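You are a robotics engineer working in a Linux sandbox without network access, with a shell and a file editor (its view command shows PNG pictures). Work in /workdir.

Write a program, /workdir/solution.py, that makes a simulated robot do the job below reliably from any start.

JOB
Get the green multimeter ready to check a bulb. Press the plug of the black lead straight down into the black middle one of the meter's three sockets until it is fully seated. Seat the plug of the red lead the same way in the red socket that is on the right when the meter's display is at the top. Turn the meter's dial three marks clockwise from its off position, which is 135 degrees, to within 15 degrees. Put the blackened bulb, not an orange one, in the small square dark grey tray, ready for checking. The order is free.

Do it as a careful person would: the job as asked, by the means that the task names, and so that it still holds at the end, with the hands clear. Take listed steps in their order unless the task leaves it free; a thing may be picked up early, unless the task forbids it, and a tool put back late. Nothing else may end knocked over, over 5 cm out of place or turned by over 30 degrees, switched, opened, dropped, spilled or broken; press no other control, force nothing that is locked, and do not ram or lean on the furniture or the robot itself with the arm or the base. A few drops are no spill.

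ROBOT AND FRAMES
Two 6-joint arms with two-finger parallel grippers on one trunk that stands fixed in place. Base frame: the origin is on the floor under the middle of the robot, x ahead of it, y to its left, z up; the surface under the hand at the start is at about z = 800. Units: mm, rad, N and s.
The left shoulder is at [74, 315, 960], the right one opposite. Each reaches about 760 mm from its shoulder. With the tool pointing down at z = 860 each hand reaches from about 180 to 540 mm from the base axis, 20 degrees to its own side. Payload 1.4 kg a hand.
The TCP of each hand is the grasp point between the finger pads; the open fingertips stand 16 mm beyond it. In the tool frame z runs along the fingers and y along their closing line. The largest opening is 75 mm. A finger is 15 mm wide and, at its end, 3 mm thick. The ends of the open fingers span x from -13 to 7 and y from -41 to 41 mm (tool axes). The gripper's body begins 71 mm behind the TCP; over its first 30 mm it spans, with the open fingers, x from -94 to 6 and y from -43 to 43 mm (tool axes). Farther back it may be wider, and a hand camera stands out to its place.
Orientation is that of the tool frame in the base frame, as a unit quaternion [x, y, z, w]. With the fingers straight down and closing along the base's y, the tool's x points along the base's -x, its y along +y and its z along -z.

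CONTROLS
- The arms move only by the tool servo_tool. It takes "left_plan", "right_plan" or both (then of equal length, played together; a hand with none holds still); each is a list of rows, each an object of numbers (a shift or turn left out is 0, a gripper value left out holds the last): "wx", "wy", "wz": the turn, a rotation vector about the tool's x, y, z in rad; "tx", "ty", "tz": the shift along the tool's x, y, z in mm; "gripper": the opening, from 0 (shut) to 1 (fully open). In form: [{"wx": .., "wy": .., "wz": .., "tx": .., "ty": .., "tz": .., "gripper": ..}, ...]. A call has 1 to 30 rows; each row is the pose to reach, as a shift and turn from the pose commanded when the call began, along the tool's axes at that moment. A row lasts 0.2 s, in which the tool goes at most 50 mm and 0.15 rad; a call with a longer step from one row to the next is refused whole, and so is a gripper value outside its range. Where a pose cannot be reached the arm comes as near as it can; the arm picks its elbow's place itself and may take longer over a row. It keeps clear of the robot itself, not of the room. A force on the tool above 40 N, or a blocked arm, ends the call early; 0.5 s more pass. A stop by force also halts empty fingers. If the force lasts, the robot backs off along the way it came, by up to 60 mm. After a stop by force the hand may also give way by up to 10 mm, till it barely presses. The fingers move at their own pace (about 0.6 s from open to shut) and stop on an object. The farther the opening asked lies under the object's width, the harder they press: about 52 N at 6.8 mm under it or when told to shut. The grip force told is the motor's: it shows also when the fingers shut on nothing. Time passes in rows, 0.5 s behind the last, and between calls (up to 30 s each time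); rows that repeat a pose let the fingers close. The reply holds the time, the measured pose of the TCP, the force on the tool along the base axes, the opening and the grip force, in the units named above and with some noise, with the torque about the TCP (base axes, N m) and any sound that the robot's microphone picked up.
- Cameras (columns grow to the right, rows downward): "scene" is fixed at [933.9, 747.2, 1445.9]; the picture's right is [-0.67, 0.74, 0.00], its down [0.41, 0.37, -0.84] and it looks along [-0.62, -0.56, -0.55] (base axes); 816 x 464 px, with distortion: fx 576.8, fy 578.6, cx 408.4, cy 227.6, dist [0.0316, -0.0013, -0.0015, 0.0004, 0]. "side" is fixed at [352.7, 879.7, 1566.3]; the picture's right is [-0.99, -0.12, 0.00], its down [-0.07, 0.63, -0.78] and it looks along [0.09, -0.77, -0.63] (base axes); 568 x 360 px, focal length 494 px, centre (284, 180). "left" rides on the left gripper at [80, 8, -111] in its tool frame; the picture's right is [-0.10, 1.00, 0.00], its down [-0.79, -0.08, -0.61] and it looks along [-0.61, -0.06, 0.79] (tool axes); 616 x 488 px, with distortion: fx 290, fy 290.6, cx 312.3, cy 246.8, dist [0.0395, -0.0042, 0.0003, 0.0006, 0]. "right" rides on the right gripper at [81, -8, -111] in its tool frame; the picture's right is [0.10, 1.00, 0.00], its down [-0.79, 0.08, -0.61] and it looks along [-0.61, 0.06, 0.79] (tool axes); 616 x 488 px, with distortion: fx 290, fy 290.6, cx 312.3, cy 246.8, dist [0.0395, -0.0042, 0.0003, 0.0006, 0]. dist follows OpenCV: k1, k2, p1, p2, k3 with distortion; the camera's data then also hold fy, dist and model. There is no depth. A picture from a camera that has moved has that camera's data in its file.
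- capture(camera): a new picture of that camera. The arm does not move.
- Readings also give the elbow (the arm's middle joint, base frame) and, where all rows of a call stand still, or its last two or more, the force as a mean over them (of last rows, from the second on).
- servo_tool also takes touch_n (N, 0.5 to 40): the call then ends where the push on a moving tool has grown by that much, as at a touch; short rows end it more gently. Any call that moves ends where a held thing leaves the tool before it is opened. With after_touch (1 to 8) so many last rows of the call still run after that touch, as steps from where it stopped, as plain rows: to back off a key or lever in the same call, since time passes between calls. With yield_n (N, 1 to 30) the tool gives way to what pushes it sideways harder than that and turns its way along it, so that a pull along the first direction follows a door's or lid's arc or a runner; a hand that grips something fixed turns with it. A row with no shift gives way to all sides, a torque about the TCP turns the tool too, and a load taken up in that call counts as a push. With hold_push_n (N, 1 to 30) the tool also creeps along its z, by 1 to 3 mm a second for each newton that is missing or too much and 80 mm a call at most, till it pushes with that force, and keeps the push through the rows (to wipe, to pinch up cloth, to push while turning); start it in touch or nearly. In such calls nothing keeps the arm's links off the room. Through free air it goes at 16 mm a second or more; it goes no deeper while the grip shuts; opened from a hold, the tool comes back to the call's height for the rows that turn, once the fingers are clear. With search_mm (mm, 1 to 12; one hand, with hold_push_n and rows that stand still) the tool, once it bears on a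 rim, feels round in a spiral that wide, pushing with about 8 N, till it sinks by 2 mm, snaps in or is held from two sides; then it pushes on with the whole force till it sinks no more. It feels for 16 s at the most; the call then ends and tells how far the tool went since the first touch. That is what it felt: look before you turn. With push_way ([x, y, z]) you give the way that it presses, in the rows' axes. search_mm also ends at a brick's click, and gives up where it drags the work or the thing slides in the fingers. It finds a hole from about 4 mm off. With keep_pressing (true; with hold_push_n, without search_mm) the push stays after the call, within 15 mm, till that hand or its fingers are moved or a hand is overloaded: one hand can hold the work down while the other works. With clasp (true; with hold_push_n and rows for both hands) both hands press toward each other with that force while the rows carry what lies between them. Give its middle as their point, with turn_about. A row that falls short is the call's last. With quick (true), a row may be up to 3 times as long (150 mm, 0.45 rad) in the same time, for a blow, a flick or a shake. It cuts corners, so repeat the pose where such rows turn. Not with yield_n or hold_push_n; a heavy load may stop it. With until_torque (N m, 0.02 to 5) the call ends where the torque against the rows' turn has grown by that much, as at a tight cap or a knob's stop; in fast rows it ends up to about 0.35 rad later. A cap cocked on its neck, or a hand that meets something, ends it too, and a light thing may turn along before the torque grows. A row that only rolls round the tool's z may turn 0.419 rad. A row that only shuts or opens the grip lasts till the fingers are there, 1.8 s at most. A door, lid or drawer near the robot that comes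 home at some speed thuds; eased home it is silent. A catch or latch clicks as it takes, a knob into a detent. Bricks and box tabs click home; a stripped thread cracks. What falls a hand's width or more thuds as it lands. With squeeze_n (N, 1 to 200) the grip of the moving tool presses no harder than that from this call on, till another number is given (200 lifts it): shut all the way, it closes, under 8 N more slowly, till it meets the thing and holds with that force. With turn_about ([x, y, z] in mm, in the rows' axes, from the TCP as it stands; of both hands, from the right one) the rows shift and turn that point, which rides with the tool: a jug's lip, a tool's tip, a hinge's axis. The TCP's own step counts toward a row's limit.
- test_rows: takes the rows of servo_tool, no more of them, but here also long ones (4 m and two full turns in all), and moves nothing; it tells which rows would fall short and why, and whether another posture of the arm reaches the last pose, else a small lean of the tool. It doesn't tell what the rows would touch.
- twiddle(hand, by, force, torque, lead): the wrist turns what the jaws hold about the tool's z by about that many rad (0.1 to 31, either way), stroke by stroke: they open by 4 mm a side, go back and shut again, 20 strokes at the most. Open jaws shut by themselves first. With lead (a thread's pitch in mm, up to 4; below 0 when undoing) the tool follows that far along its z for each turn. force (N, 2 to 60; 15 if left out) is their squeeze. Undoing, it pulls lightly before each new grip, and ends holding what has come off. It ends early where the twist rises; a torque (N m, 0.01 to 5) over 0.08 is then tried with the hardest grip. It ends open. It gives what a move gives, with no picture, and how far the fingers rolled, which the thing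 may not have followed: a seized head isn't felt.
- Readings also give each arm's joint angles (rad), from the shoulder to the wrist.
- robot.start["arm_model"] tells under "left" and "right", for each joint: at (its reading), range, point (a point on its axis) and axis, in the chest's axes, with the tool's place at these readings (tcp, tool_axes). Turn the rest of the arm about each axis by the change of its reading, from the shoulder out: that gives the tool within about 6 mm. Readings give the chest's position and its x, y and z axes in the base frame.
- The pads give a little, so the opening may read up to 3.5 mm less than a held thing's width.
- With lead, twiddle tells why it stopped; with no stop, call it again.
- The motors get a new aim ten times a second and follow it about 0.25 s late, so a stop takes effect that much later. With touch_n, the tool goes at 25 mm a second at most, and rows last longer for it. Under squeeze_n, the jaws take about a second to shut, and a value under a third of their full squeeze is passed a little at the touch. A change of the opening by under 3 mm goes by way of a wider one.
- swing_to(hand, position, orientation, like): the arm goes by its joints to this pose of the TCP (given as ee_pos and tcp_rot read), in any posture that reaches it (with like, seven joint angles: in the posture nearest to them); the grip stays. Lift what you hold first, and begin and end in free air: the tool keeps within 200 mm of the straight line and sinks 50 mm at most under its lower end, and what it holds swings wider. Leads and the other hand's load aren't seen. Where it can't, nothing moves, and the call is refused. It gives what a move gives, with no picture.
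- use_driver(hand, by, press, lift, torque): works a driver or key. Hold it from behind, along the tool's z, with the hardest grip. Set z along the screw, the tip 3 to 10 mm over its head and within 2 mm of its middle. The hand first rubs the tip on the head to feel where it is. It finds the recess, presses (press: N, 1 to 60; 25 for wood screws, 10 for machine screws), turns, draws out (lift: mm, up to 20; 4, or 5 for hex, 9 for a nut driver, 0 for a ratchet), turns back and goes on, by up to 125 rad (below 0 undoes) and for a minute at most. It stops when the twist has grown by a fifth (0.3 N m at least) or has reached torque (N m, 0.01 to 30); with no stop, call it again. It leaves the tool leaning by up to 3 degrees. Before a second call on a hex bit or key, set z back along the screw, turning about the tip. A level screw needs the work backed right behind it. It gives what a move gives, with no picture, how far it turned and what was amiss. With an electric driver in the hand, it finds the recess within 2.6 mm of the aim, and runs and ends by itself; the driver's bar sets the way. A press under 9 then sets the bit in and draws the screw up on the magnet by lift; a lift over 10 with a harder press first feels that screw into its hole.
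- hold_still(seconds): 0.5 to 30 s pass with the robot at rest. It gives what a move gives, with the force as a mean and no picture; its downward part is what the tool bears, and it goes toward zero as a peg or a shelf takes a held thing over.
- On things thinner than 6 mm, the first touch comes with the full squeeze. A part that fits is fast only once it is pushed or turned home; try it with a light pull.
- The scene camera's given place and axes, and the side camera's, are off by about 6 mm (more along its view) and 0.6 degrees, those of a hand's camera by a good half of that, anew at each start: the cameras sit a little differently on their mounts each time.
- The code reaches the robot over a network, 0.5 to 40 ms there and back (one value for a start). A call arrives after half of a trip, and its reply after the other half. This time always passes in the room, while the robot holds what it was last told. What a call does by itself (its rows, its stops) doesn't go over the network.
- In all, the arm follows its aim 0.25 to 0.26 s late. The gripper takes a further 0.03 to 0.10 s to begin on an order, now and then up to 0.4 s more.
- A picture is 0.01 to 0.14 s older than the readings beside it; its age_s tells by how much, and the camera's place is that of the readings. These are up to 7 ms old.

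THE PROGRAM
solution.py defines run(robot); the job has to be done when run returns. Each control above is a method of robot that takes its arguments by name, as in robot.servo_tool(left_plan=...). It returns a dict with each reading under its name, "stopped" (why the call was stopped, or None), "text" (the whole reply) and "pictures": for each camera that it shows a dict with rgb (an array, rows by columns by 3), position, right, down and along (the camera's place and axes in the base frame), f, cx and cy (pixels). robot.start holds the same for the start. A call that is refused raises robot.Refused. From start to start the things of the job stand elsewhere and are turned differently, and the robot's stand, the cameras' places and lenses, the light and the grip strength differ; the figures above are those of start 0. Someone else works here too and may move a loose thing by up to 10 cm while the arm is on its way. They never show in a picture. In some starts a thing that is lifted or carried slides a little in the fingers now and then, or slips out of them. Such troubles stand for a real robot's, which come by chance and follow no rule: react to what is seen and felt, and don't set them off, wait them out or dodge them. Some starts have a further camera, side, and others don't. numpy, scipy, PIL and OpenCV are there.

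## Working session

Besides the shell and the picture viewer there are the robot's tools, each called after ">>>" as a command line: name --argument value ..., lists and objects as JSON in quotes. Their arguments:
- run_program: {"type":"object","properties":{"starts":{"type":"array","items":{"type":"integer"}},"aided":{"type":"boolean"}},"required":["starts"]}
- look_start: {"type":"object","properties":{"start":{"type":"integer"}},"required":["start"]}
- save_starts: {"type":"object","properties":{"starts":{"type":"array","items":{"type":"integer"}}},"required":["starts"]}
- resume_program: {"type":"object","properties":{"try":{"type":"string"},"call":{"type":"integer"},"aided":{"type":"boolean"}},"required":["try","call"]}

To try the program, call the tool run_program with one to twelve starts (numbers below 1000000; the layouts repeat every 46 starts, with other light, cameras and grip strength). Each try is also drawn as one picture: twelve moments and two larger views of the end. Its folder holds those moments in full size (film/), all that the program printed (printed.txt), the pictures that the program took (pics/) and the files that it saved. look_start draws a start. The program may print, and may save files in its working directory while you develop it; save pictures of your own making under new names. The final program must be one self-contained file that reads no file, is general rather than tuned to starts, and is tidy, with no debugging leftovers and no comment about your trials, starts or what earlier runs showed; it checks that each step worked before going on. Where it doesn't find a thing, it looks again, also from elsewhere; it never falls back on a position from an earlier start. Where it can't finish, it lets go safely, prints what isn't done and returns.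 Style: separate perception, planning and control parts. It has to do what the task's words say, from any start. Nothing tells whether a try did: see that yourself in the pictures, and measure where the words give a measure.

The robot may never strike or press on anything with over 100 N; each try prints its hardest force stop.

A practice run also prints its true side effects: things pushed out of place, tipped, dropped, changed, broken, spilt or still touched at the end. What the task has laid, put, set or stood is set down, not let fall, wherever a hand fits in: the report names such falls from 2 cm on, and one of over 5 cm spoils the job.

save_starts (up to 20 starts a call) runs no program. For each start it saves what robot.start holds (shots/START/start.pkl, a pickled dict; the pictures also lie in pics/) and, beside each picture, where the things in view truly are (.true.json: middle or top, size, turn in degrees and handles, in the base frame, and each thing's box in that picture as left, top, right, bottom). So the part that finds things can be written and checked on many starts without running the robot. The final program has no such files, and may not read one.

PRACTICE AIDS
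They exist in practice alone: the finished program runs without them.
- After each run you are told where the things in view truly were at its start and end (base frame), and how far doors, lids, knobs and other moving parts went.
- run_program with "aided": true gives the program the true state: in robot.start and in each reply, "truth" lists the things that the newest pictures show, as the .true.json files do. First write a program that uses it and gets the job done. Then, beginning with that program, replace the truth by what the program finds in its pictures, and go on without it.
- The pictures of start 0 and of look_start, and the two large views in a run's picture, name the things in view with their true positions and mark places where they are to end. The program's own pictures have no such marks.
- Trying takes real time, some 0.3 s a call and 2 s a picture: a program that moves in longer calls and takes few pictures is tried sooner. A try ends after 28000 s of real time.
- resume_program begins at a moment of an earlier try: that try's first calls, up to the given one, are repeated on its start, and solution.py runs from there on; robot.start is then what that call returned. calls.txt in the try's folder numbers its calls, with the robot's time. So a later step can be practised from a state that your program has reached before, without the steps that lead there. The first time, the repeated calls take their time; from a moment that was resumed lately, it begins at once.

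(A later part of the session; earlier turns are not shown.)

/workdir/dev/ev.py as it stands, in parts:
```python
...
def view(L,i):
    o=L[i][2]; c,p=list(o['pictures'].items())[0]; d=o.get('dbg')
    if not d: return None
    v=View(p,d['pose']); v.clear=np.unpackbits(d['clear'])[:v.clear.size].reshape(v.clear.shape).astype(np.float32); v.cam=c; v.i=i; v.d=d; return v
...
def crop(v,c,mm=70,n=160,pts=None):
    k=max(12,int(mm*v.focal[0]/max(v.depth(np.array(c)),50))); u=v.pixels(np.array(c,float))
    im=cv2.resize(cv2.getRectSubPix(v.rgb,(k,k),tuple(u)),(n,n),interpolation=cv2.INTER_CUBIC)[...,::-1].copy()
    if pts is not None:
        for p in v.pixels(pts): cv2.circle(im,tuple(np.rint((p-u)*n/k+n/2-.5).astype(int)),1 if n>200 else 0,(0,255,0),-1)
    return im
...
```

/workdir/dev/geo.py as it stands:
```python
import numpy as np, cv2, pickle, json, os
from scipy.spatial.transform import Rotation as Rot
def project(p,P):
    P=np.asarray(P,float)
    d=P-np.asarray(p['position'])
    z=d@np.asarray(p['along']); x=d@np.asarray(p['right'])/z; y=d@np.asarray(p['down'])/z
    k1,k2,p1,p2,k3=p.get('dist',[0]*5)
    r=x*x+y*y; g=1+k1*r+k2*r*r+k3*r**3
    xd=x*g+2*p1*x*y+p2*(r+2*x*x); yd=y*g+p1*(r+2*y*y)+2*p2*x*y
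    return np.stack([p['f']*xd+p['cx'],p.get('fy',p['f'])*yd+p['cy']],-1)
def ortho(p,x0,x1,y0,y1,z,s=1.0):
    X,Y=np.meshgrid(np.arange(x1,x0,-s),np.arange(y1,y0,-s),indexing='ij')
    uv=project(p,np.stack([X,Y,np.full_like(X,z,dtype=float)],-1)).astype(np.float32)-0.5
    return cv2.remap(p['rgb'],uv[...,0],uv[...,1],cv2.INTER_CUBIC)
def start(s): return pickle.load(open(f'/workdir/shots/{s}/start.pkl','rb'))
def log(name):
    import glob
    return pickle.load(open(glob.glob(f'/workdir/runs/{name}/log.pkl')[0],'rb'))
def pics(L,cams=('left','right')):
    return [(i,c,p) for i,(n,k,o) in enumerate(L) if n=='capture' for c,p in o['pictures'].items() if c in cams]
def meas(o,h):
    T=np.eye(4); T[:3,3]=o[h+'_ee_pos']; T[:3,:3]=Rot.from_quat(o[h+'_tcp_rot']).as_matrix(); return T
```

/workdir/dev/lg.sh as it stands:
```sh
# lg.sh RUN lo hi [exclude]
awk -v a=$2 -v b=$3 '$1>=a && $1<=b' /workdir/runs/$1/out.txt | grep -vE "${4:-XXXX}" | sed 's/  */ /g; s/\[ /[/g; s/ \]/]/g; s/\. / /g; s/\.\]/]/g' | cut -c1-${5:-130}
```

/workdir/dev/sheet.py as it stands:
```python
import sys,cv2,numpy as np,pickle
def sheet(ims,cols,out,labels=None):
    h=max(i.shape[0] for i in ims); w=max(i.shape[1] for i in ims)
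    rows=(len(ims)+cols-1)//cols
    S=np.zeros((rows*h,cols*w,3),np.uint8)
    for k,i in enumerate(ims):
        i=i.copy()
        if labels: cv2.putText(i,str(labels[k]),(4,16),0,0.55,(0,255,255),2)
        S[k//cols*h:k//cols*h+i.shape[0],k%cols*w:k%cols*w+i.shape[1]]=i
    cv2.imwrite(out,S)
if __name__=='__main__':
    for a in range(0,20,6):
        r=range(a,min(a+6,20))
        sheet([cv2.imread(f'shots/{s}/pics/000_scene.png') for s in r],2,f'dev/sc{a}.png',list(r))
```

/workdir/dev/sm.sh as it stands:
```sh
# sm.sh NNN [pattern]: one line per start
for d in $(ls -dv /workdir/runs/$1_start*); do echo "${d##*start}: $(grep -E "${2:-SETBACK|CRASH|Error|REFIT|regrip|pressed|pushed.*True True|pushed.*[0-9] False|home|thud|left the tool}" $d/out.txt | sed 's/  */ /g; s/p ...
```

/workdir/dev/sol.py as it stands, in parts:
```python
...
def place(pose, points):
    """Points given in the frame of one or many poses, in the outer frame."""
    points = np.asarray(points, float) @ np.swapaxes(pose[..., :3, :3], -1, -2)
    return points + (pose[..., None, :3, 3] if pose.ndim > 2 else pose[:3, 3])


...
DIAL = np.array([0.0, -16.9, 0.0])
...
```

>>> run_program --starts '[20,21,23,24,25,26,27,28,30,31,32,68]' --aided true

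```text
start 20: the program ran to its end; ended at 238 s after 139 calls; force stops 0; side effects: none; picture: runs/018_start20/film.png
truly, at the start (base frame, mm): 
truly, at the end (base frame, mm): black lead plug middle [356.0, 32.0, 841.0], turned 17.0 degrees; green multimeter middle [329.0, 114.0, 819.0], turned 19.0 degrees; red lead plug middle [383.0, 48.0, 841.0], turned 96.0 degrees; green multimeter dial middle [334.0, 98.0, 843.0], turned to 135.0 degrees (shut 0.0, open 180.0); blackened bulb middle [332.0, -149.0, 815.0], turned -133.0 degrees; small tray middle [320.0, -152.0, 810.0], turned -29.0 degrees; green multimeter rel button middle [344.0, 147.0, 840.0], slid to -0.0 (shut 0.0, open 2.0); green multimeter max button middle [328.0, 141.0, 840.0], slid to -0.0 (shut 0.0, open 2.0); green multimeter light button middle [312.0, 136.0, 840.0], slid to -0.0 (shut 0.0, open 2.0); green multimeter hold button middle [297.0, 131.0, 840.0], slid to -0.0 (shut 0.0, open 2.0); blue ring lug middle [541.0, -376.0, 803.0], turned -85.0 degrees; green ring lug middle [575.0, -364.0, 803.0], turned -89.0 degrees; relay middle [560.0, -250.0, 820.0], turned -40.0 degrees; right bench drawer middle [405.0, -540.0, 684.0], slid to 0.0 (shut 0.0, open 320.0); indicator bulb middle [607.0, 382.0, 811.0], turned -50.0 degrees; black bench probe middle [575.0, 268.0, 805.0], turned 174.0 degrees
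truly, parts that move: green multimeter dial turns from 0 (shut) to 180 (open) degrees: 0 at the start, 0 to 135 on the way, 135 at the end; green multimeter rel button slides from 0 (shut) to 2 (open) mm: -0 at the start, -0 to -0 on the way, -0 at the end; right bench drawer slides from 0 (shut) to 320 (open) mm: 0 at the start, 0 to 0 on the way, 0 at the end; green multimeter max button slides from 0 (shut) to 2 (open) mm: -0 at the start, -0 to -0 on the way, -0 at the end; green multimeter light button slides from 0 (shut) to 2 (open) mm: -0 at the start, -0 to -0 on the way, -0 at the end; green multimeter hold button slides from 0 (shut) to 2 (open) mm: -0 at the start, -0 to -0 on the way, -0 at the end; left bench drawer slides from 0 (shut) to 320 (open) mm: 0 at the start, 0 to 0 on the way, 0 at the end

start 21: the program ran to its end; ended at 239 s after 138 calls; force stops 0; side effects: none; picture: runs/018_start21/film.png
truly, at the start (base frame, mm): 
truly, at the end (base frame, mm): black lead plug middle [445.0, 115.0, 841.0], turned 91.0 degrees; green multimeter middle [460.0, 41.0, 819.0], turned -162.0 degrees; red lead plug middle [412.0, 116.0, 841.0], turned -159.0 degrees; green multimeter dial middle [455.0, 57.0, 843.0], turned to 135.0 degrees (shut 0.0, open 180.0); blackened bulb middle [373.0, -186.0, 815.0], turned 165.0 degrees; small tray middle [359.0, -182.0, 810.0], turned 94.0 degrees; blue ring lug middle [591.0, -426.0, 803.0], turned -85.0 degrees; relay middle [610.0, -300.0, 820.0], turned -40.0 degrees; green ring lug middle [625.0, -414.0, 803.0], turned -89.0 degrees; right bench drawer middle [455.0, -590.0, 684.0], slid to 0.0 (shut 0.0, open 320.0); indicator bulb middle [657.0, 332.0, 811.0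], turned -50.0 degrees; yellow ring lug middle [659.0, -402.0, 803.0], turned -93.0 degrees; black bench lead middle [602.0, 157.0, 821.0]; black bench probe middle [628.0, 216.0, 805.0], turned 176.0 degrees; green multimeter rel button middle [444.0, 8.0, 840.0], slid to -0.0 (shut 0.0, open 2.0); green multimeter max button middle [460.0, 13.0, 840.0], slid to -0.0 (shut 0.0, open 2.0)
truly, parts that move: green multimeter dial turns from 0 (shut) to 180 (open) degrees: 0 at the start, 0 to 135 on the way, 135 at the end; green multimeter rel button slides from 0 (shut) to 2 (open) mm: -0 at the start, -0 to -0 on the way, -0 at the end; green multimeter max button slides from 0 (shut) to 2 (open) mm: -0 at the start, -0 to -0 on the way, -0 at the end; green multimeter light button slides from 0 (shut) to 2 (open) mm: -0 at the start, -0 to -0 on the way, -0 at the end; green multimeter hold button slides from 0 (shut) to 2 (open) mm: -0 at the start, -0 to -0 on the way, -0 at the end; left bench drawer slides from 0 (shut) to 320 (open) mm: 0 at the start, 0 to 0 on the way, 0 at the end; right bench drawer slides from 0 (shut) to 320 (open) mm: 0 at the start, 0 to 0 on the way, 0 at the end

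start 23: the program ran to its end; ended at 299 s after 169 calls; force stops 0; side effects: none; picture: runs/018_start23/film.png
truly, at the start (base frame, mm): 
truly, at the end (base frame, mm): black lead plug middle [437.0, 20.0, 841.0], turned 89.0 degrees; green multimeter middle [506.0, 22.0, 819.0], turned -88.0 degrees; red lead plug middle [437.0, -2.0, 841.0], turned 90.0 degrees; green multimeter dial middle [489.0, 21.0, 843.0], turned to 135.0 degrees (shut 0.0, open 180.0); blackened bulb middle [408.0, -245.0, 815.0], turned -71.0 degrees; small tray middle [398.0, -248.0, 810.0], turned 168.0 degrees; blue ring lug middle [641.0, -426.0, 803.0], turned -85.0 degrees; right bench drawer middle [505.0, -590.0, 684.0], slid to 0.0 (shut 0.0, open 320.0); relay middle [660.0, -300.0, 820.0], turned -40.0 degrees; green multimeter hold button middle [532.0, 48.0, 840.0], slid to -0.0 (shut 0.0, open 2.0); green ring lug middle [675.0, -414.0, 803.0], turned -89.0 degrees; indicator bulb middle [707.0, 332.0, 811.0], turned -50.0 degrees; green multimeter light button middle [532.0, 31.0, 840.0], slid to -0.0 (shut 0.0, open 2.0); black bench probe middle [674.0, 217.0, 805.0], turned 175.0 degrees; left bench drawer middle [505.0, 90.0, 684.0], slid to 0.0 (shut 0.0, open 320.0)
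truly, parts that move: green multimeter dial turns from 0 (shut) to 180 (open) degrees: 0 at the start, 0 to 135 on the way, 135 at the end; right bench drawer slides from 0 (shut) to 320 (open) mm: 0 at the start, 0 to 0 on the way, 0 at the end; green multimeter hold button slides from 0 (shut) to 2 (open) mm: -0 at the start, -0 to -0 on the way, -0 at the end; green multimeter light button slides from 0 (shut) to 2 (open) mm: -0 at the start, -0 to -0 on the way, -0 at the end; green multimeter max button slides from 0 (shut) to 2 (open) mm: -0 at the start, -0 to -0 on the way, -0 at the end; green multimeter rel button slides from 0 (shut) to 2 (open) mm: -0 at the start, -0 to -0 on the way, -0 at the end; left bench drawer slides from 0 (shut) to 320 (open) mm: 0 at the start, 0 to 0 on the way, 0 at the end

start 24: the program ran to its end; ended at 275 s after 160 calls; force stops 0; side effects: none; picture: runs/018_start24/film.png
truly, at the start (base frame, mm): 
truly, at the end (base frame, mm): 
truly, parts that move: green multimeter dial turns from 0 (shut) to 180 (open) degrees: 0 at the start, 0 to 135 on the way, 135 at the end; green multimeter rel button slides from 0 (shut) to 2 (open) mm: -0 at the start, -0 to -0 on the way, -0 at the end; green multimeter max button slides from 0 (shut) to 2 (open) mm: -0 at the start, -0 to -0 on the way, -0 at the end; green multimeter light button slides from 0 (shut) to 2 (open) mm: -0 at the start, -0 to -0 on the way, -0 at the end; green multimeter hold button slides from 0 (shut) to 2 (open) mm: -0 at the start, -0 to -0 on the way, -0 at the end; left bench drawer slides from 0 (shut) to 320 (open) mm: 0 at the start, 0 to 0 on the way, 0 at the end

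start 25: the program ran to its end; ended at 347 s after 199 calls; force stops 0; side effects: none; picture: runs/018_start25/film.png
truly, at the start (base frame, mm): 
truly, at the end (base frame, mm): 
truly, parts that move: green multimeter dial turns from 0 (shut) to 180 (open) degrees: 0 at the start, 0 to 135 on the way, 135 at the end; green multimeter max button slides from 0 (shut) to 2 (open) mm: -0 at the start, -0 to -0 on the way, -0 at the end; green multimeter rel button slides from 0 (shut) to 2 (open) mm: -0 at the start, -0 to -0 on the way, -0 at the end; green multimeter light button slides from 0 (shut) to 2 (open) mm: -0 at the start, -0 to -0 on the way, -0 at the end; green multimeter hold button slides from 0 (shut) to 2 (open) mm: -0 at the start, -0 to -0 on the way, -0 at the end; left bench drawer slides from 0 (shut) to 320 (open) mm: 0 at the start, 0 to 0 on the way, 0 at the end; tester power switch turns from -16 (shut) to 16 (open) degrees: -16 at the start, -16 to -16 on the way, -16 at the end

start 26: the program ran to its end; ended at 401 s after 217 calls; force stops 0; side effects: none; picture: runs/018_start26/film.png
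truly, at the start (base frame, mm): black lead plug middle [623.0, 308.0, 815.0], turned -57.0 degrees; green multimeter middle [481.0, 88.0, 819.0], turned 52.0 degrees; red lead plug middle [577.0, 221.0, 816.0], turned -176.0 degrees; green multimeter dial middle [494.0, 78.0, 843.0], turned to 0.0 degrees (shut 0.0, open 180.0); blackened bulb middle [580.0, -101.0, 811.0], turned -90.0 degrees; small tray middle [570.0, -194.0, 810.0], turned -89.0 degrees; green multimeter rel button middle [476.0, 124.0, 840.0], slid to -0.0 (shut 0.0, open 2.0); green multimeter max button middle [465.0, 111.0, 840.0], slid to -0.0 (shut 0.0, open 2.0); green multimeter light button middle [455.0, 98.0, 840.0], slid to -0.0 (shut 0.0, open 2.0); green multimeter hold button middle [444.0, 85.0, 840.0], slid to -0.0 (shut 0.0, open 2.0); blue ring lug middle [641.0, -376.0, 803.0], turned -85.0 degrees; relay middle [660.0, -250.0, 820.0], turned -40.0 degrees; left bench drawer middle [505.0, 140.0, 684.0], slid to 0.0 (shut 0.0, open 320.0); green ring lug middle [675.0, -364.0, 803.0], turned -89.0 degrees; black bench probe middle [678.0, 266.0, 805.0], turned 174.0 degrees; yellow ring lug middle [709.0, -352.0, 803.0], turned -93.0 degrees
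truly, at the end (base frame, mm): black lead plug middle [536.0, 46.0, 841.0], turned -127.0 degrees; green multimeter middle [480.0, 89.0, 819.0], turned 52.0 degrees; red lead plug middle [564.0, 60.0, 841.0], turned 99.0 degrees; green multimeter dial middle [494.0, 78.0, 843.0], turned to 135.0 degrees (shut 0.0, open 180.0); blackened bulb middle [567.0, -195.0, 815.0], turned -67.0 degrees; small tray middle [570.0, -194.0, 810.0], turned -89.0 degrees; green multimeter rel button middle [475.0, 125.0, 840.0], slid to -0.0 (shut 0.0, open 2.0); green multimeter max button middle [465.0, 111.0, 840.0], slid to -0.0 (shut 0.0, open 2.0); green multimeter light button middle [454.0, 98.0, 840.0], slid to -0.0 (shut 0.0, open 2.0); green multimeter hold button middle [444.0, 85.0, 840.0], slid to -0.0 (shut 0.0, open 2.0); right bench drawer middle [505.0, -540.0, 684.0], slid to 0.0 (shut 0.0, open 320.0); blue ring lug middle [641.0, -376.0, 803.0], turned -85.0 degrees; green ring lug middle [675.0, -364.0, 803.0], turned -89.0 degrees; relay middle [660.0, -250.0, 820.0], turned -40.0 degrees; left bench drawer middle [505.0, 140.0, 684.0], slid to 0.0 (shut 0.0, open 320.0); black bench probe middle [672.0, 259.0, 805.0], turned 175.0 degrees
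truly, parts that move: green multimeter dial turns from 0 (shut) to 180 (open) degrees: 0 at the start, 0 to 135.5 on the way, 135 at the end; green multimeter rel button slides from 0 (shut) to 2 (open) mm: -0 at the start, -0 to -0 on the way, -0 at the end; green multimeter max button slides from 0 (shut) to 2 (open) mm: -0 at the start, -0 to -0 on the way, -0 at the end; green multimeter light button slides from 0 (shut) to 2 (open) mm: -0 at the start, -0 to -0 on the way, -0 at the end; green multimeter hold button slides from 0 (shut) to 2 (open) mm: -0 at the start, -0 to -0 on the way, -0 at the end; left bench drawer slides from 0 (shut) to 320 (open) mm: 0 at the start, 0 to 0 on the way, 0 at the end; right bench drawer slides from 0 (shut) to 320 (open) mm: 0 at the start, 0 to 0 on the way, 0 at the end

start 27: the program ran to its end; ended at 324 s after 188 calls; force stops 0; side effects: none; picture: runs/018_start27/film.png
truly, at the start (base frame, mm): 
truly, at the end (base frame, mm): black lead plug middle [388.0, -63.0, 841.0], turned 111.0 degrees; green multimeter middle [454.0, -41.0, 819.0], turned -72.0 degrees; red lead plug middle [395.0, -86.0, 841.0], turned 94.0 degrees; green multimeter dial middle [438.0, -47.0, 843.0], turned to 135.0 degrees (shut 0.0, open 180.0); blackened bulb middle [416.0, -318.0, 815.0], turned 137.0 degrees; small tray middle [404.0, -314.0, 810.0], turned 62.0 degrees; blue ring lug middle [641.0, -476.0, 803.0], turned -85.0 degrees; relay middle [660.0, -350.0, 820.0], turned -40.0 degrees; green multimeter rel button middle [487.0, -57.0, 840.0], slid to -0.0 (shut 0.0, open 2.0); green multimeter max button middle [482.0, -41.0, 840.0], slid to -0.0 (shut 0.0, open 2.0); green ring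 lug middle [675.0, -464.0, 803.0], turned -89.0 degrees; right bench drawer middle [505.0, -640.0, 684.0], slid to 0.0 (shut 0.0, open 320.0); green multimeter light button middle [476.0, -25.0, 840.0], slid to -0.0 (shut 0.0, open 2.0); green multimeter hold button middle [471.0, -9.0, 840.0], slid to -0.0 (shut 0.0, open 2.0)
truly, parts that move: green multimeter dial turns from 0 (shut) to 180 (open) degrees: 0 at the start, 0 to 135 on the way, 135 at the end; green multimeter rel button slides from 0 (shut) to 2 (open) mm: -0 at the start, -0 to -0 on the way, -0 at the end; green multimeter max button slides from 0 (shut) to 2 (open) mm: -0 at the start, -0 to -0 on the way, -0 at the end; green multimeter light button slides from 0 (shut) to 2 (open) mm: -0 at the start, -0 to -0 on the way, -0 at the end; right bench drawer slides from 0 (shut) to 320 (open) mm: 0 at the start, 0 to 0 on the way, 0 at the end; green multimeter hold button slides from 0 (shut) to 2 (open) mm: -0 at the start, -0 to -0 on the way, -0 at the end; left bench drawer slides from 0 (shut) to 320 (open) mm: 0 at the start, 0 to 0 on the way, 0 at the end; tester power switch turns from -16 (shut) to 16 (open) degrees: -16 at the start, -16 to -16 on the way, -16 at the end
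Not done: the dial is not set (the dial's pointer was not seen).

start 28: the program ran to its end; ended at 317 s after 175 calls; force stops 0; side effects: none; picture: runs/018_start28/film.png
truly, at the start (base frame, mm): 
truly, at the end (base frame, mm): black lead plug middle [514.0, -92.0, 841.0], turned 50.0 degrees; green multimeter middle [454.0, -30.0, 819.0], turned 43.0 degrees; red lead plug middle [532.0, -73.0, 841.0], turned 79.0 degrees; green multimeter dial middle [466.0, -42.0, 843.0], turned to 135.0 degrees (shut 0.0, open 180.0); blackened bulb middle [477.0, -302.0, 815.0], turned -91.0 degrees; small tray middle [467.0, -304.0, 810.0], turned -39.0 degrees; blue ring lug middle [641.0, -476.0, 803.0], turned -85.0 degrees; relay middle [660.0, -350.0, 820.0], turned -40.0 degrees; green multimeter hold button middle [418.0, -28.0, 840.0], slid to -0.0 (shut 0.0, open 2.0); green ring lug middle [675.0, -464.0, 803.0], turned -89.0 degrees; green multimeter light button middle [430.0, -17.0, 840.0], slid to -0.0 (shut 0.0, open 2.0); right bench drawer middle [505.0, -640.0, 684.0], slid to 0.0 (shut 0.0, open 320.0); green multimeter max button middle [442.0, -5.0, 840.0], slid to -0.0 (shut 0.0, open 2.0); green multimeter rel button middle [455.0, 6.0, 840.0], slid to -0.0 (shut 0.0, open 2.0); relay middle [680.0, -220.0, 820.0], turned -76.0 degrees; yellow ring lug middle [709.0, -452.0, 803.0], turned -93.0 degrees
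truly, parts that move: green multimeter dial turns from 0 (shut) to 180 (open) degrees: 0 at the start, 0 to 135 on the way, 135 at the end; green multimeter hold button slides from 0 (shut) to 2 (open) mm: -0 at the start, -0 to -0 on the way, -0 at the end; green multimeter light button slides from 0 (shut) to 2 (open) mm: -0 at the start, -0 to -0 on the way, -0 at the end; green multimeter max button slides from 0 (shut) to 2 (open) mm: -0 at the start, -0 to -0 on the way, -0 at the end; right bench drawer slides from 0 (shut) to 320 (open) mm: 0 at the start, 0 to 0 on the way, 0 at the end; green multimeter rel button slides from 0 (shut) to 2 (open) mm: -0 at the start, -0 to -0 on the way, -0 at the end; left bench drawer slides from 0 (shut) to 320 (open) mm: 0 at the start, 0 to 0 on the way, 0 at the end

start 30: the program ran to its end; ended at 288 s after 166 calls; force stops 0; side effects: none; picture: runs/018_start30/film.png
truly, at the start (base frame, mm): black lead plug middle [619.0, 272.0, 816.0], turned -54.0 degrees; green multimeter middle [544.0, -34.0, 819.0], turned -102.0 degrees; red lead plug middle [515.0, 174.0, 816.0], turned 133.0 degrees; green multimeter dial middle [527.0, -30.0, 843.0], turned to 0.0 degrees (shut 0.0, open 180.0); blackened bulb middle [580.0, -151.0, 811.0], turned -90.0 degrees; small tray middle [466.0, -251.0, 810.0], turned -58.0 degrees; relay middle [660.0, -300.0, 820.0], turned -40.0 degrees; blue ring lug middle [641.0, -426.0, 803.0], turned -85.0 degrees; green multimeter rel button middle [564.0, -64.0, 840.0], slid to -0.0 (shut 0.0, open 2.0); green multimeter max button middle [567.0, -47.0, 840.0], slid to -0.0 (shut 0.0, open 2.0); black bench probe middle [678.0, 216.0, 805.0],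 turned 174.0 degrees; left bench drawer middle [505.0, 90.0, 684.0], slid to 0.0 (shut 0.0, open 320.0); green ring lug middle [675.0, -414.0, 803.0], turned -89.0 degrees; relay middle [680.0, -170.0, 820.0], turned -76.0 degrees; indicator bulb middle [707.0, 332.0, 811.0], turned -50.0 degrees; green multimeter light button middle [571.0, -31.0, 840.0], slid to -0.0 (shut 0.0, open 2.0)
truly, at the end (base frame, mm): black lead plug middle [460.0, -20.0, 841.0], turned -68.0 degrees; green multimeter middle [544.0, -34.0, 819.0], turned -102.0 degrees; red lead plug middle [471.0, -42.0, 841.0], turned 70.0 degrees; green multimeter dial middle [528.0, -30.0, 843.0], turned to 135.0 degrees (shut 0.0, open 180.0); blackened bulb middle [481.0, -249.0, 815.0], turned -7.0 degrees; small tray middle [466.0, -251.0, 810.0], turned -58.0 degrees; blue ring lug middle [641.0, -426.0, 803.0], turned -85.0 degrees; relay middle [660.0, -300.0, 820.0], turned -40.0 degrees; right bench drawer middle [505.0, -590.0, 684.0], slid to 0.0 (shut 0.0, open 320.0); green ring lug middle [675.0, -414.0, 803.0], turned -89.0 degrees; black bench probe middle [660.0, 216.0, 805.0], turned 177.0 degrees; green multimeter rel button middle [564.0, -64.0, 840.0], slid to -0.0 (shut 0.0, open 2.0); indicator bulb middle [707.0, 332.0, 811.0], turned -50.0 degrees; yellow ring lug middle [709.0, -402.0, 803.0], turned -93.0 degrees; green multimeter max button middle [568.0, -48.0, 840.0], slid to -0.0 (shut 0.0, open 2.0)
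truly, parts that move: green multimeter dial turns from 0 (shut) to 180 (open) degrees: 0 at the start, 0 to 135 on the way, 135 at the end; green multimeter rel button slides from 0 (shut) to 2 (open) mm: -0 at the start, -0 to -0 on the way, -0 at the end; green multimeter max button slides from 0 (shut) to 2 (open) mm: -0 at the start, -0 to -0 on the way, -0 at the end; left bench drawer slides from 0 (shut) to 320 (open) mm: 0 at the start, 0 to 0 on the way, 0 at the end; green multimeter light button slides from 0 (shut) to 2 (open) mm: -0 at the start, -0 to -0 on the way, -0 at the end; right bench drawer slides from 0 (shut) to 320 (open) mm: 0 at the start, 0 to 0 on the way, 0 at the end; green multimeter hold button slides from 0 (shut) to 2 (open) mm: -0 at the start, -0 to -0 on the way, -0 at the end

start 31: the program ran to its end; ended at 388 s after 213 calls; force stops 0; side effects: none; picture: runs/018_start31/film.png
truly, at the start (base frame, mm): 
truly, at the end (base frame, mm): 
truly, parts that move: green multimeter dial turns from 0 (shut) to 180 (open) degrees: 0 at the start, 0 to 135 on the way, 135 at the end; green multimeter light button slides from 0 (shut) to 2 (open) mm: -0 at the start, -0 to -0 on the way, -0 at the end; green multimeter max button slides from 0 (shut) to 2 (open) mm: -0 at the start, -0 to -0 on the way, -0 at the end; green multimeter hold button slides from 0 (shut) to 2 (open) mm: -0 at the start, -0 to -0 on the way, -0 at the end; green multimeter rel button slides from 0 (shut) to 2 (open) mm: -0 at the start, -0 to -0 on the way, -0 at the end; tester power switch turns from -16 (shut) to 16 (open) degrees: -16 at the start, -16 to -16 on the way, -16 at the end

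start 32: the program ran to its end; ended at 343 s after 193 calls; force stops 0; side effects: none; picture: runs/018_start32/film.png
truly, at the start (base frame, mm): 
truly, at the end (base frame, mm): black lead plug middle [652.0, 27.0, 841.0], turned 85.0 degrees; green multimeter middle [565.0, 33.0, 819.0], turned 86.0 degrees; red lead plug middle [653.0, 50.0, 841.0], turned 86.0 degrees; green multimeter dial middle [582.0, 32.0, 843.0], turned to 135.0 degrees (shut 0.0, open 180.0); blackened bulb middle [378.0, -165.0, 815.0], turned -149.0 degrees; small tray middle [364.0, -168.0, 810.0], turned 97.0 degrees; blue ring lug middle [591.0, -376.0, 803.0], turned -85.0 degrees; right bench drawer middle [455.0, -540.0, 684.0], slid to 0.0 (shut 0.0, open 320.0); green ring lug middle [625.0, -364.0, 803.0], turned -89.0 degrees; relay middle [610.0, -250.0, 820.0], turned -40.0 degrees; yellow ring lug middle [659.0, -352.0, 803.0], turned -93.0 degrees; indicator bulb middle [657.0, 382.0, 811.0], turned -50.0 degrees; black bench probe middle [628.0, 260.0, 805.0], turned 178.0 degrees; socket wrench middle [615.0, -584.0, 806.0], turned -81.0 degrees; left bench drawer middle [455.0, 140.0, 684.0], slid to 0.0 (shut 0.0, open 320.0); blue phase wire middle [673.0, -479.0, 804.0]
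truly, parts that move: green multimeter dial turns from 0 (shut) to 180 (open) degrees: 0 at the start, 0 to 135 on the way, 135 at the end; left bench drawer slides from 0 (shut) to 320 (open) mm: 0 at the start, 0 to 0 on the way, 0 at the end; green multimeter rel button slides from 0 (shut) to 2 (open) mm: -0 at the start, -0 to -0 on the way, -0 at the end; green multimeter max button slides from 0 (shut) to 2 (open) mm: -0 at the start, -0 to -0 on the way, -0 at the end; green multimeter light button slides from 0 (shut) to 2 (open) mm: -0 at the start, -0 to -0 on the way, -0 at the end; green multimeter hold button slides from 0 (shut) to 2 (open) mm: -0 at the start, -0 to -0 on the way, -0 at the end; tester power switch turns from -16 (shut) to 16 (open) degrees: -16 at the start, -16 to -16 on the way, -16 at the end; right bench drawer slides from 0 (shut) to 320 (open) mm: 0 at the start, 0 to 0 on the way, 0 at the end

start 68: the program ran to its end; ended at 637 s after 339 calls; force stops 0; side effects: none; picture: runs/018_start68/film.png
truly, at the start (base frame, mm): black lead plug middle [722.0, 220.0, 816.0], turned -38.0 degrees; green multimeter middle [475.0, 58.0, 819.0], turned 93.0 degrees; red lead plug middle [546.0, 154.0, 815.0], turned -76.0 degrees; green multimeter dial middle [492.0, 59.0, 843.0], turned to 0.0 degrees (shut 0.0, open 180.0); blackened bulb middle [580.0, -101.0, 811.0], turned -90.0 degrees; small tray middle [452.0, -206.0, 810.0], turned 176.0 degrees; green multimeter rel button middle [448.0, 82.0, 840.0], slid to -0.0 (shut 0.0, open 2.0); green multimeter max button middle [448.0, 65.0, 840.0], slid to -0.0 (shut 0.0, open 2.0); green multimeter light button middle [449.0, 48.0, 840.0],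 slid to -0.0 (shut 0.0, open 2.0); blue ring lug middle [641.0, -376.0, 803.0], turned -85.0 degrees; relay middle [660.0, -250.0, 820.0], turned -40.0 degrees; green multimeter hold button middle [450.0, 32.0, 840.0], slid to -0.0 (shut 0.0, open 2.0); left bench drawer middle [505.0, 140.0, 684.0], slid to 0.0 (shut 0.0, open 320.0); green ring lug middle [675.0, -364.0, 803.0], turned -89.0 degrees; black bench probe middle [676.0, 269.0, 805.0], turned 173.0 degrees; yellow ring lug middle [709.0, -352.0, 803.0], turned -93.0 degrees
truly, at the end (base frame, mm): black lead plug middle [557.0, 66.0, 841.0], turned -84.0 degrees; green multimeter middle [488.0, 56.0, 819.0], turned 98.0 degrees; red lead plug middle [571.0, 89.0, 841.0], turned 93.0 degrees; green multimeter dial middle [505.0, 59.0, 843.0], turned to 135.0 degrees (shut 0.0, open 180.0); blackened bulb middle [459.0, -202.0, 815.0], turned 161.0 degrees; small tray middle [452.0, -206.0, 810.0], turned 176.0 degrees; green multimeter rel button middle [459.0, 78.0, 840.0], slid to -0.0 (shut 0.0, open 2.0); right bench drawer middle [505.0, -540.0, 684.0], slid to 0.0 (shut 0.0, open 320.0); blue ring lug middle [641.0, -376.0, 803.0], turned -85.0 degrees; green multimeter max button middle [461.0, 61.0, 840.0], slid to -0.0 (shut 0.0, open 2.0); green multimeter light button middle [463.0, 45.0, 840.0], slid to -0.0 (shut 0.0, open 2.0); green ring lug middle [675.0, -364.0, 803.0], turned -89.0 degrees; green multimeter hold button middle [465.0, 28.0, 840.0], slid to -0.0 (shut 0.0, open 2.0); relay middle [660.0, -250.0, 820.0], turned -40.0 degrees; black bench probe middle [668.0, 278.0, 805.0], turned 179.0 degrees; left bench drawer middle [505.0, 140.0, 684.0], slid to 0.0 (shut 0.0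, open 320.0)
truly, parts that move: green multimeter dial turns from 0 (shut) to 180 (open) degrees: 0 at the start, 0 to 135 on the way, 135 at the end; green multimeter rel button slides from 0 (shut) to 2 (open) mm: -0 at the start, -0 to -0 on the way, -0 at the end; green multimeter max button slides from 0 (shut) to 2 (open) mm: -0 at the start, -0 to -0 on the way, -0 at the end; green multimeter light button slides from 0 (shut) to 2 (open) mm: -0 at the start, -0 to -0 on the way, -0 at the end; green multimeter hold button slides from 0 (shut) to 2 (open) mm: -0 at the start, -0 to -0 on the way, -0 at the end; left bench drawer slides from 0 (shut) to 320 (open) mm: 0 at the start, 0 to 0 on the way, 0 at the end; right bench drawer slides from 0 (shut) to 320 (open) mm: 0 at the start, 0 to 0 on the way, 0 at the end; tester power switch turns from -16 (shut) to 16 (open) degrees: -16 at the start, -16 to -16 on the way, -16 at the end
```

```bash
cd /workdir/dev; cat > fin.py <<'E'
# fin.py NNN : last true state of each start, from the recorded replies
from geo import *
import glob,sys
for d in sorted(glob.glob(f'/workdir/runs/{sys.argv[1]}_start*'),key=lambda s:int(s.split('start')[1])):
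    if not os.path.exists(d+'/log.pkl'): print(d,'no log'); continue
    L=log(os.path.basename(d)); F={};T={}
    for n,k,o in L:
        for t in o.get('truth',[]):
            if t['name'].endswith(('plug','probe','meter','tray','ened bulb')): F.setdefault(t['name'],t); T[t['name']]=t
    m=T['green multimeter']; a=np.radians(m['yaw']); R=np.array([[np.cos(a),np.sin(a)],[-np.sin(a),np.cos(a)]]); s=''
    for c in('red','black'):
        p=T[c+' lead plug']; b=np.radians(p['yaw']-90); q=R@(np.array(p['centre'][:2])-8.4*np.array([np.cos(b),np.sin(b)])-m['centre'][:2]); s+=f" {c[0]}({q[0]:.0f},{q[1]:.0f},{p['centre'][2]:.0f})"
    b,t=T['blackened bulb'],T['small tray']; s+=f" bulb {np.hypot(*np.subtract(b['centre'],t['centre'])[:2]):.0f}/{b['centre'][2]:.0f}"
    for n in T:
        if n.endswith(('probe','meter','tray')): s+=f" {n[0]}{n.split()[-1][-5:]} {np.linalg.norm(np.subtract(T[n]['centre'],F[n]['centre'])):.0f}/{(T[n]['yaw']-F[n]['yaw']+180)%360-180:.0f}"
    print(d.split('start')[1],s)
E
python fin.py 018; sh sm.sh 018 "SETBACK|CRASH|Error|righting|REGRASP|pressed|pushed|expected|thud" | cut -c1-700
```

```text
20  r(21,-78,841) b(-1,-78,841) bulb 12/815 gmeter 1/0 stray 0/0 bprobe 4/0 rprobe 27/-2
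21  r(22,-78,841) b(-1,-77,841) bulb 15/815 gmeter 2/0 stray 0/0 rprobe 2/-2 bprobe 0/2
23  r(21,-78,841) b(-1,-77,841) bulb 10/815 gmeter 4/-1 stray 0/0 rprobe 7/0 bprobe 4/1
24  r(23,-78,841) b(0,-78,841) bulb 8/815 gmeter 4/2 stray 0/0 rprobe 2/-9 bprobe 1/0
25  r(22,-78,841) b(-1,-77,841) bulb 10/815 gmeter 4/-1 stray 0/0 rprobe 1/0 bprobe 4/4
26  r(23,-78,841) b(1,-79,841) bulb 3/815 gmeter 1/0 stray 0/0 bprobe 9/1 rprobe 4/-2
27  r(23,-78,841) b(1,-78,841) bulb 13/815 gmeter 2/-1 stray 0/0 rprobe 34/0 bprobe 1/-1
28  r(23,-78,841) b(1,-78,841) bulb 10/815 gmeter 5/3 stray 0/0 rprobe 3/-14 bprobe 0/0
30  r(22,-78,841) b(-1,-78,841) bulb 15/815 gmeter 0/0 stray 0/0 bprobe 18/3 rprobe 57/20
31  r(21,-78,841) b(-1,-78,841) bulb 11/815 gmeter 1/-1 stray 0/0 rprobe 4/-6 bprobe 1/0
32  r(23,-78,841) b(0,-79,841) bulb 14/815 gmeter 0/0 stray 0/0 bprobe 6/4 rprobe 1/0
68  r(22,-78,841) b(0,-78,841) bulb 8/815 gmeter 13/5 stray 0/0 bprobe 12/6 rprobe 3/-1
20: 87 p[0.2 0.2 -7.2];89 P12 True 12.85 49.56;91 P15 True 12.94 61.01;123 p[-0.1 0.3 -6.7];125 P12 True 12.53 55.82;127 P15 True 12.63 68.1;
21: 82 p[0.4 -0.1 -6.1];84 P12 True 12.9 52.03;86 P15 True 13.48 64.25;122 p[-0.8 0.1 -4.8];124 P12 True 12.16 60.94;126 P15 True 12.32 74.12;
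23: 100 p[0.8 0.4 -8.3];102 P12 True 13.88 56.49;104 P15 True 14.26 70.22;141 p[3.7 -1.4 -1.6];153 p[2.1 0.4 -8.4];155 P12 True 12.84 53.24;157 P15 True 13.86 65.23;
24: 82 p[0.5 -0.1 -7.];84 P12 True 12.88 55.41;86 P15 True 13.0 67.83;144 p[2. -0.1 -6.7];146 P12 True 11.69 51.95;148 P15 True 12.09 63.79;
25: 127 p[1.6 0.3 -7.5];129 P12 True 13.41 54.96;131 P15 True 13.54 69.01;171 p[2.5 -0.6 0.1];183 p[-0.3 0.2 -5.];185 P12 True 12.26 59.89;187 P15 True 13.03 73.23;
26: 87 p[1.4 -2.1 -0.4];101 p[2. -1.2 -0.6];113 p[-1.4 0.4 -6.3];115 P12 True 12.46 72.81;117 P15 True 12.69 88.66;156 p[-0.6 -0.4 0.7];166 p[-0. -0. 0.6];175 p[2. 0.1 0.8];188 p[2. -0.7 0.9];201 p[4.7 -0.3 -5.2];203 P12 True 13.02 82.0;205 P15 True 13.09 99.93;
27: 97 p[1.7 0.2 -6.7];99 P12 True 11.66 61.68;101 P15 True 12.62 74.58;142 p[-0.1 -0.2 -6.6];144 P12 True 13.87 50.93;146 P15 True 13.78 62.73;156 SETBACK the dial's pointer was not seen;164 SETBACK the dial's pointer was not seen;172 SETBACK the dial's pointer was not seen;180 SETBACK the dial's pointer was not seen;
28: 109 p[-0.5 0.3 -7.3];111 P12 True 12.84 88.66;113 P15 True 12.91 108.66;145 p[1.2 -1. -0.4];159 p[-0.9 0.4 -7.1];161 P12 True 12.73 92.48;163 P15 True 12.88 110.82;
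30: 110 p[0.4 0.2 -7.4];112 P12 True 12.74 71.18;114 P15 True 12.98 88.0;150 p[1.5 -0. -5.9];152 P12 True 11.69 59.36;154 P15 True 11.57 73.3;
31: 112 p[-0.1 1.4 0.1];125 p[1.1 2.2 0.];134 p[1.1 -2.4 0.1];148 p[0.8 -1.2 0.3];157 p[2.5 -0.1 -6.2];159 P12 True 12.95 59.6;161 P15 True 13.12 73.34;197 p[1.2 -0.1 -5.9];199 P12 True 12.98 64.57;201 P15 True 13.04 79.71;
32: 119 p[4.7 -1.5 -0.2];133 p[-1.5 0.4 -6.1];135 P12 True 12.92 106.06;137 P15 True 12.8 0.0;177 p[0.3 0.3 -7.5];179 P12 True 13.13 110.91;181 P15 True 13.17 0.0;
68: 92 REGRASP;114 expected True False;130 p[2.2 -1.2 1.1];142 p[-4.1 0.3 -4.8];144 P12 True 12.79 64.33;146 P15 True 12.88 79.27;157 righting [735. 221. 802. -1. 3. -132.] [577. 239. 800. -0. -0. -13;206 p[-1.5 1.2 0.2];219 p[1.1 0.2 0.2];231 p[1.3 0.6 0.2];245 p[1.5 0.6 0.2];258 p[-0.9 -0.1 0.2];271 p[5.1 -1.9 0.5];283 p[0.8 0.6 0.1];295 p[0.6 0.5 0.2];309 p[3.1 -2.6 0.6];323 p[4.3 -0.3 -6.2];325 P12 True 12.87 74.36;327 P15 True 12.88 91.81;
```

```bash
cd /workdir/dev; sh lg.sh 018_start30 0 170 "meter fit|settled|spot_|follow|dial|bulb|stroke|mount|landed|p[ru][es]" 100 | tail -32; sh lg.sh 018_start27 148 158 "xx" 100; python - <<'E'
from ev import *
L=log('018_start27'); ims=[]
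for i,l in enumerate(L):
    if 148<i<=158 and l[0]=='capture':
        v=view(L,i); ims.append(crop(v,place(v.d['meter'],DIAL),130,330))
sheet(ims,4,'a.png',['']*len(ims))
E
```

```text
4 TRUE black lead plug [619.0, 272.0, 816.0] -54.0 2
4 TRUE green multimeter [544.0, -34.0, 819.0] -102.0 0
4 TRUE red lead plug [515.0, 174.0, 816.0] 133.0 4
4 TRUE small tray [466.0, -251.0, 810.0] -58.0 0
5 spot meter [549.2 -34.4 828.2 1 1.8 -102.6] 0.64
26 grip right 24.1 13.1
51 grip right 7.8 40.4
52 reply heard: click, click
70 grip left 7.8 37.1
71 reply heard: click
77 STEP the red plug is not seated
81 TRUE red bench probe [678.0, 104.0, 805.0] -174.0 5
81 TRUE black bench probe [678.0, 216.0, 805.0] 174.0 4
84 plug grasp lean 29 skew 0 trail 0 tail 43 cost 1.59
93 grip left 9.0 55.8
95 TRUE red lead plug [513.0, 175.0, 874.0] 133.0 3
111 reply heard: snap
118 STEP the black plug is not seated
122 TRUE red lead plug [471.0, -42.0, 841.0] 70.0 0
122 TRUE red bench probe [659.0, 51.0, 805.0] -153.0 5
125 plug grasp lean 29 skew 0 trail -180 tail -144 cost 10.6
132 grip left 9.0 56.0
134 TRUE black lead plug [619.0, 272.0, 883.0] -54.0 2
135 TRUE black lead plug [461.0, -18.0, 876.0] -68.0 2
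137 TRUE black lead plug [459.0, -18.0, 864.0] -68.0 1
141 TRUE black lead plug [460.0, -21.0, 856.0] -67.0 1
149 TRUE black lead plug [461.0, -20.0, 848.0] -68.0 2
151 TRUE black lead plug [460.0, -20.0, 841.0] -68.0 1
151 reply heard: snap
158 STEP the meter is not back in its place
162 TRUE black bench probe [660.0, 216.0, 805.0] 177.0 3
164 STEP the hands are not clear
150 STEP the meter is not back in its place
150 STEP the dial is not set
152 meter fit 166 0.87 [0.2 -0.4 -1.2 -0.3 -0.4 -0.2]
152 dial None
154 meter fit 149 0.9 [0.6 -0.5 -0.3 0.2 0 -0.2]
154 dial None
156 meter fit 159 0.85 [-0.5 -0.2 0.6 -0.4 -0.3 0]
156 dial None
156 SETBACK the dial's pointer was not seen
158 STEP the dial is not set
```

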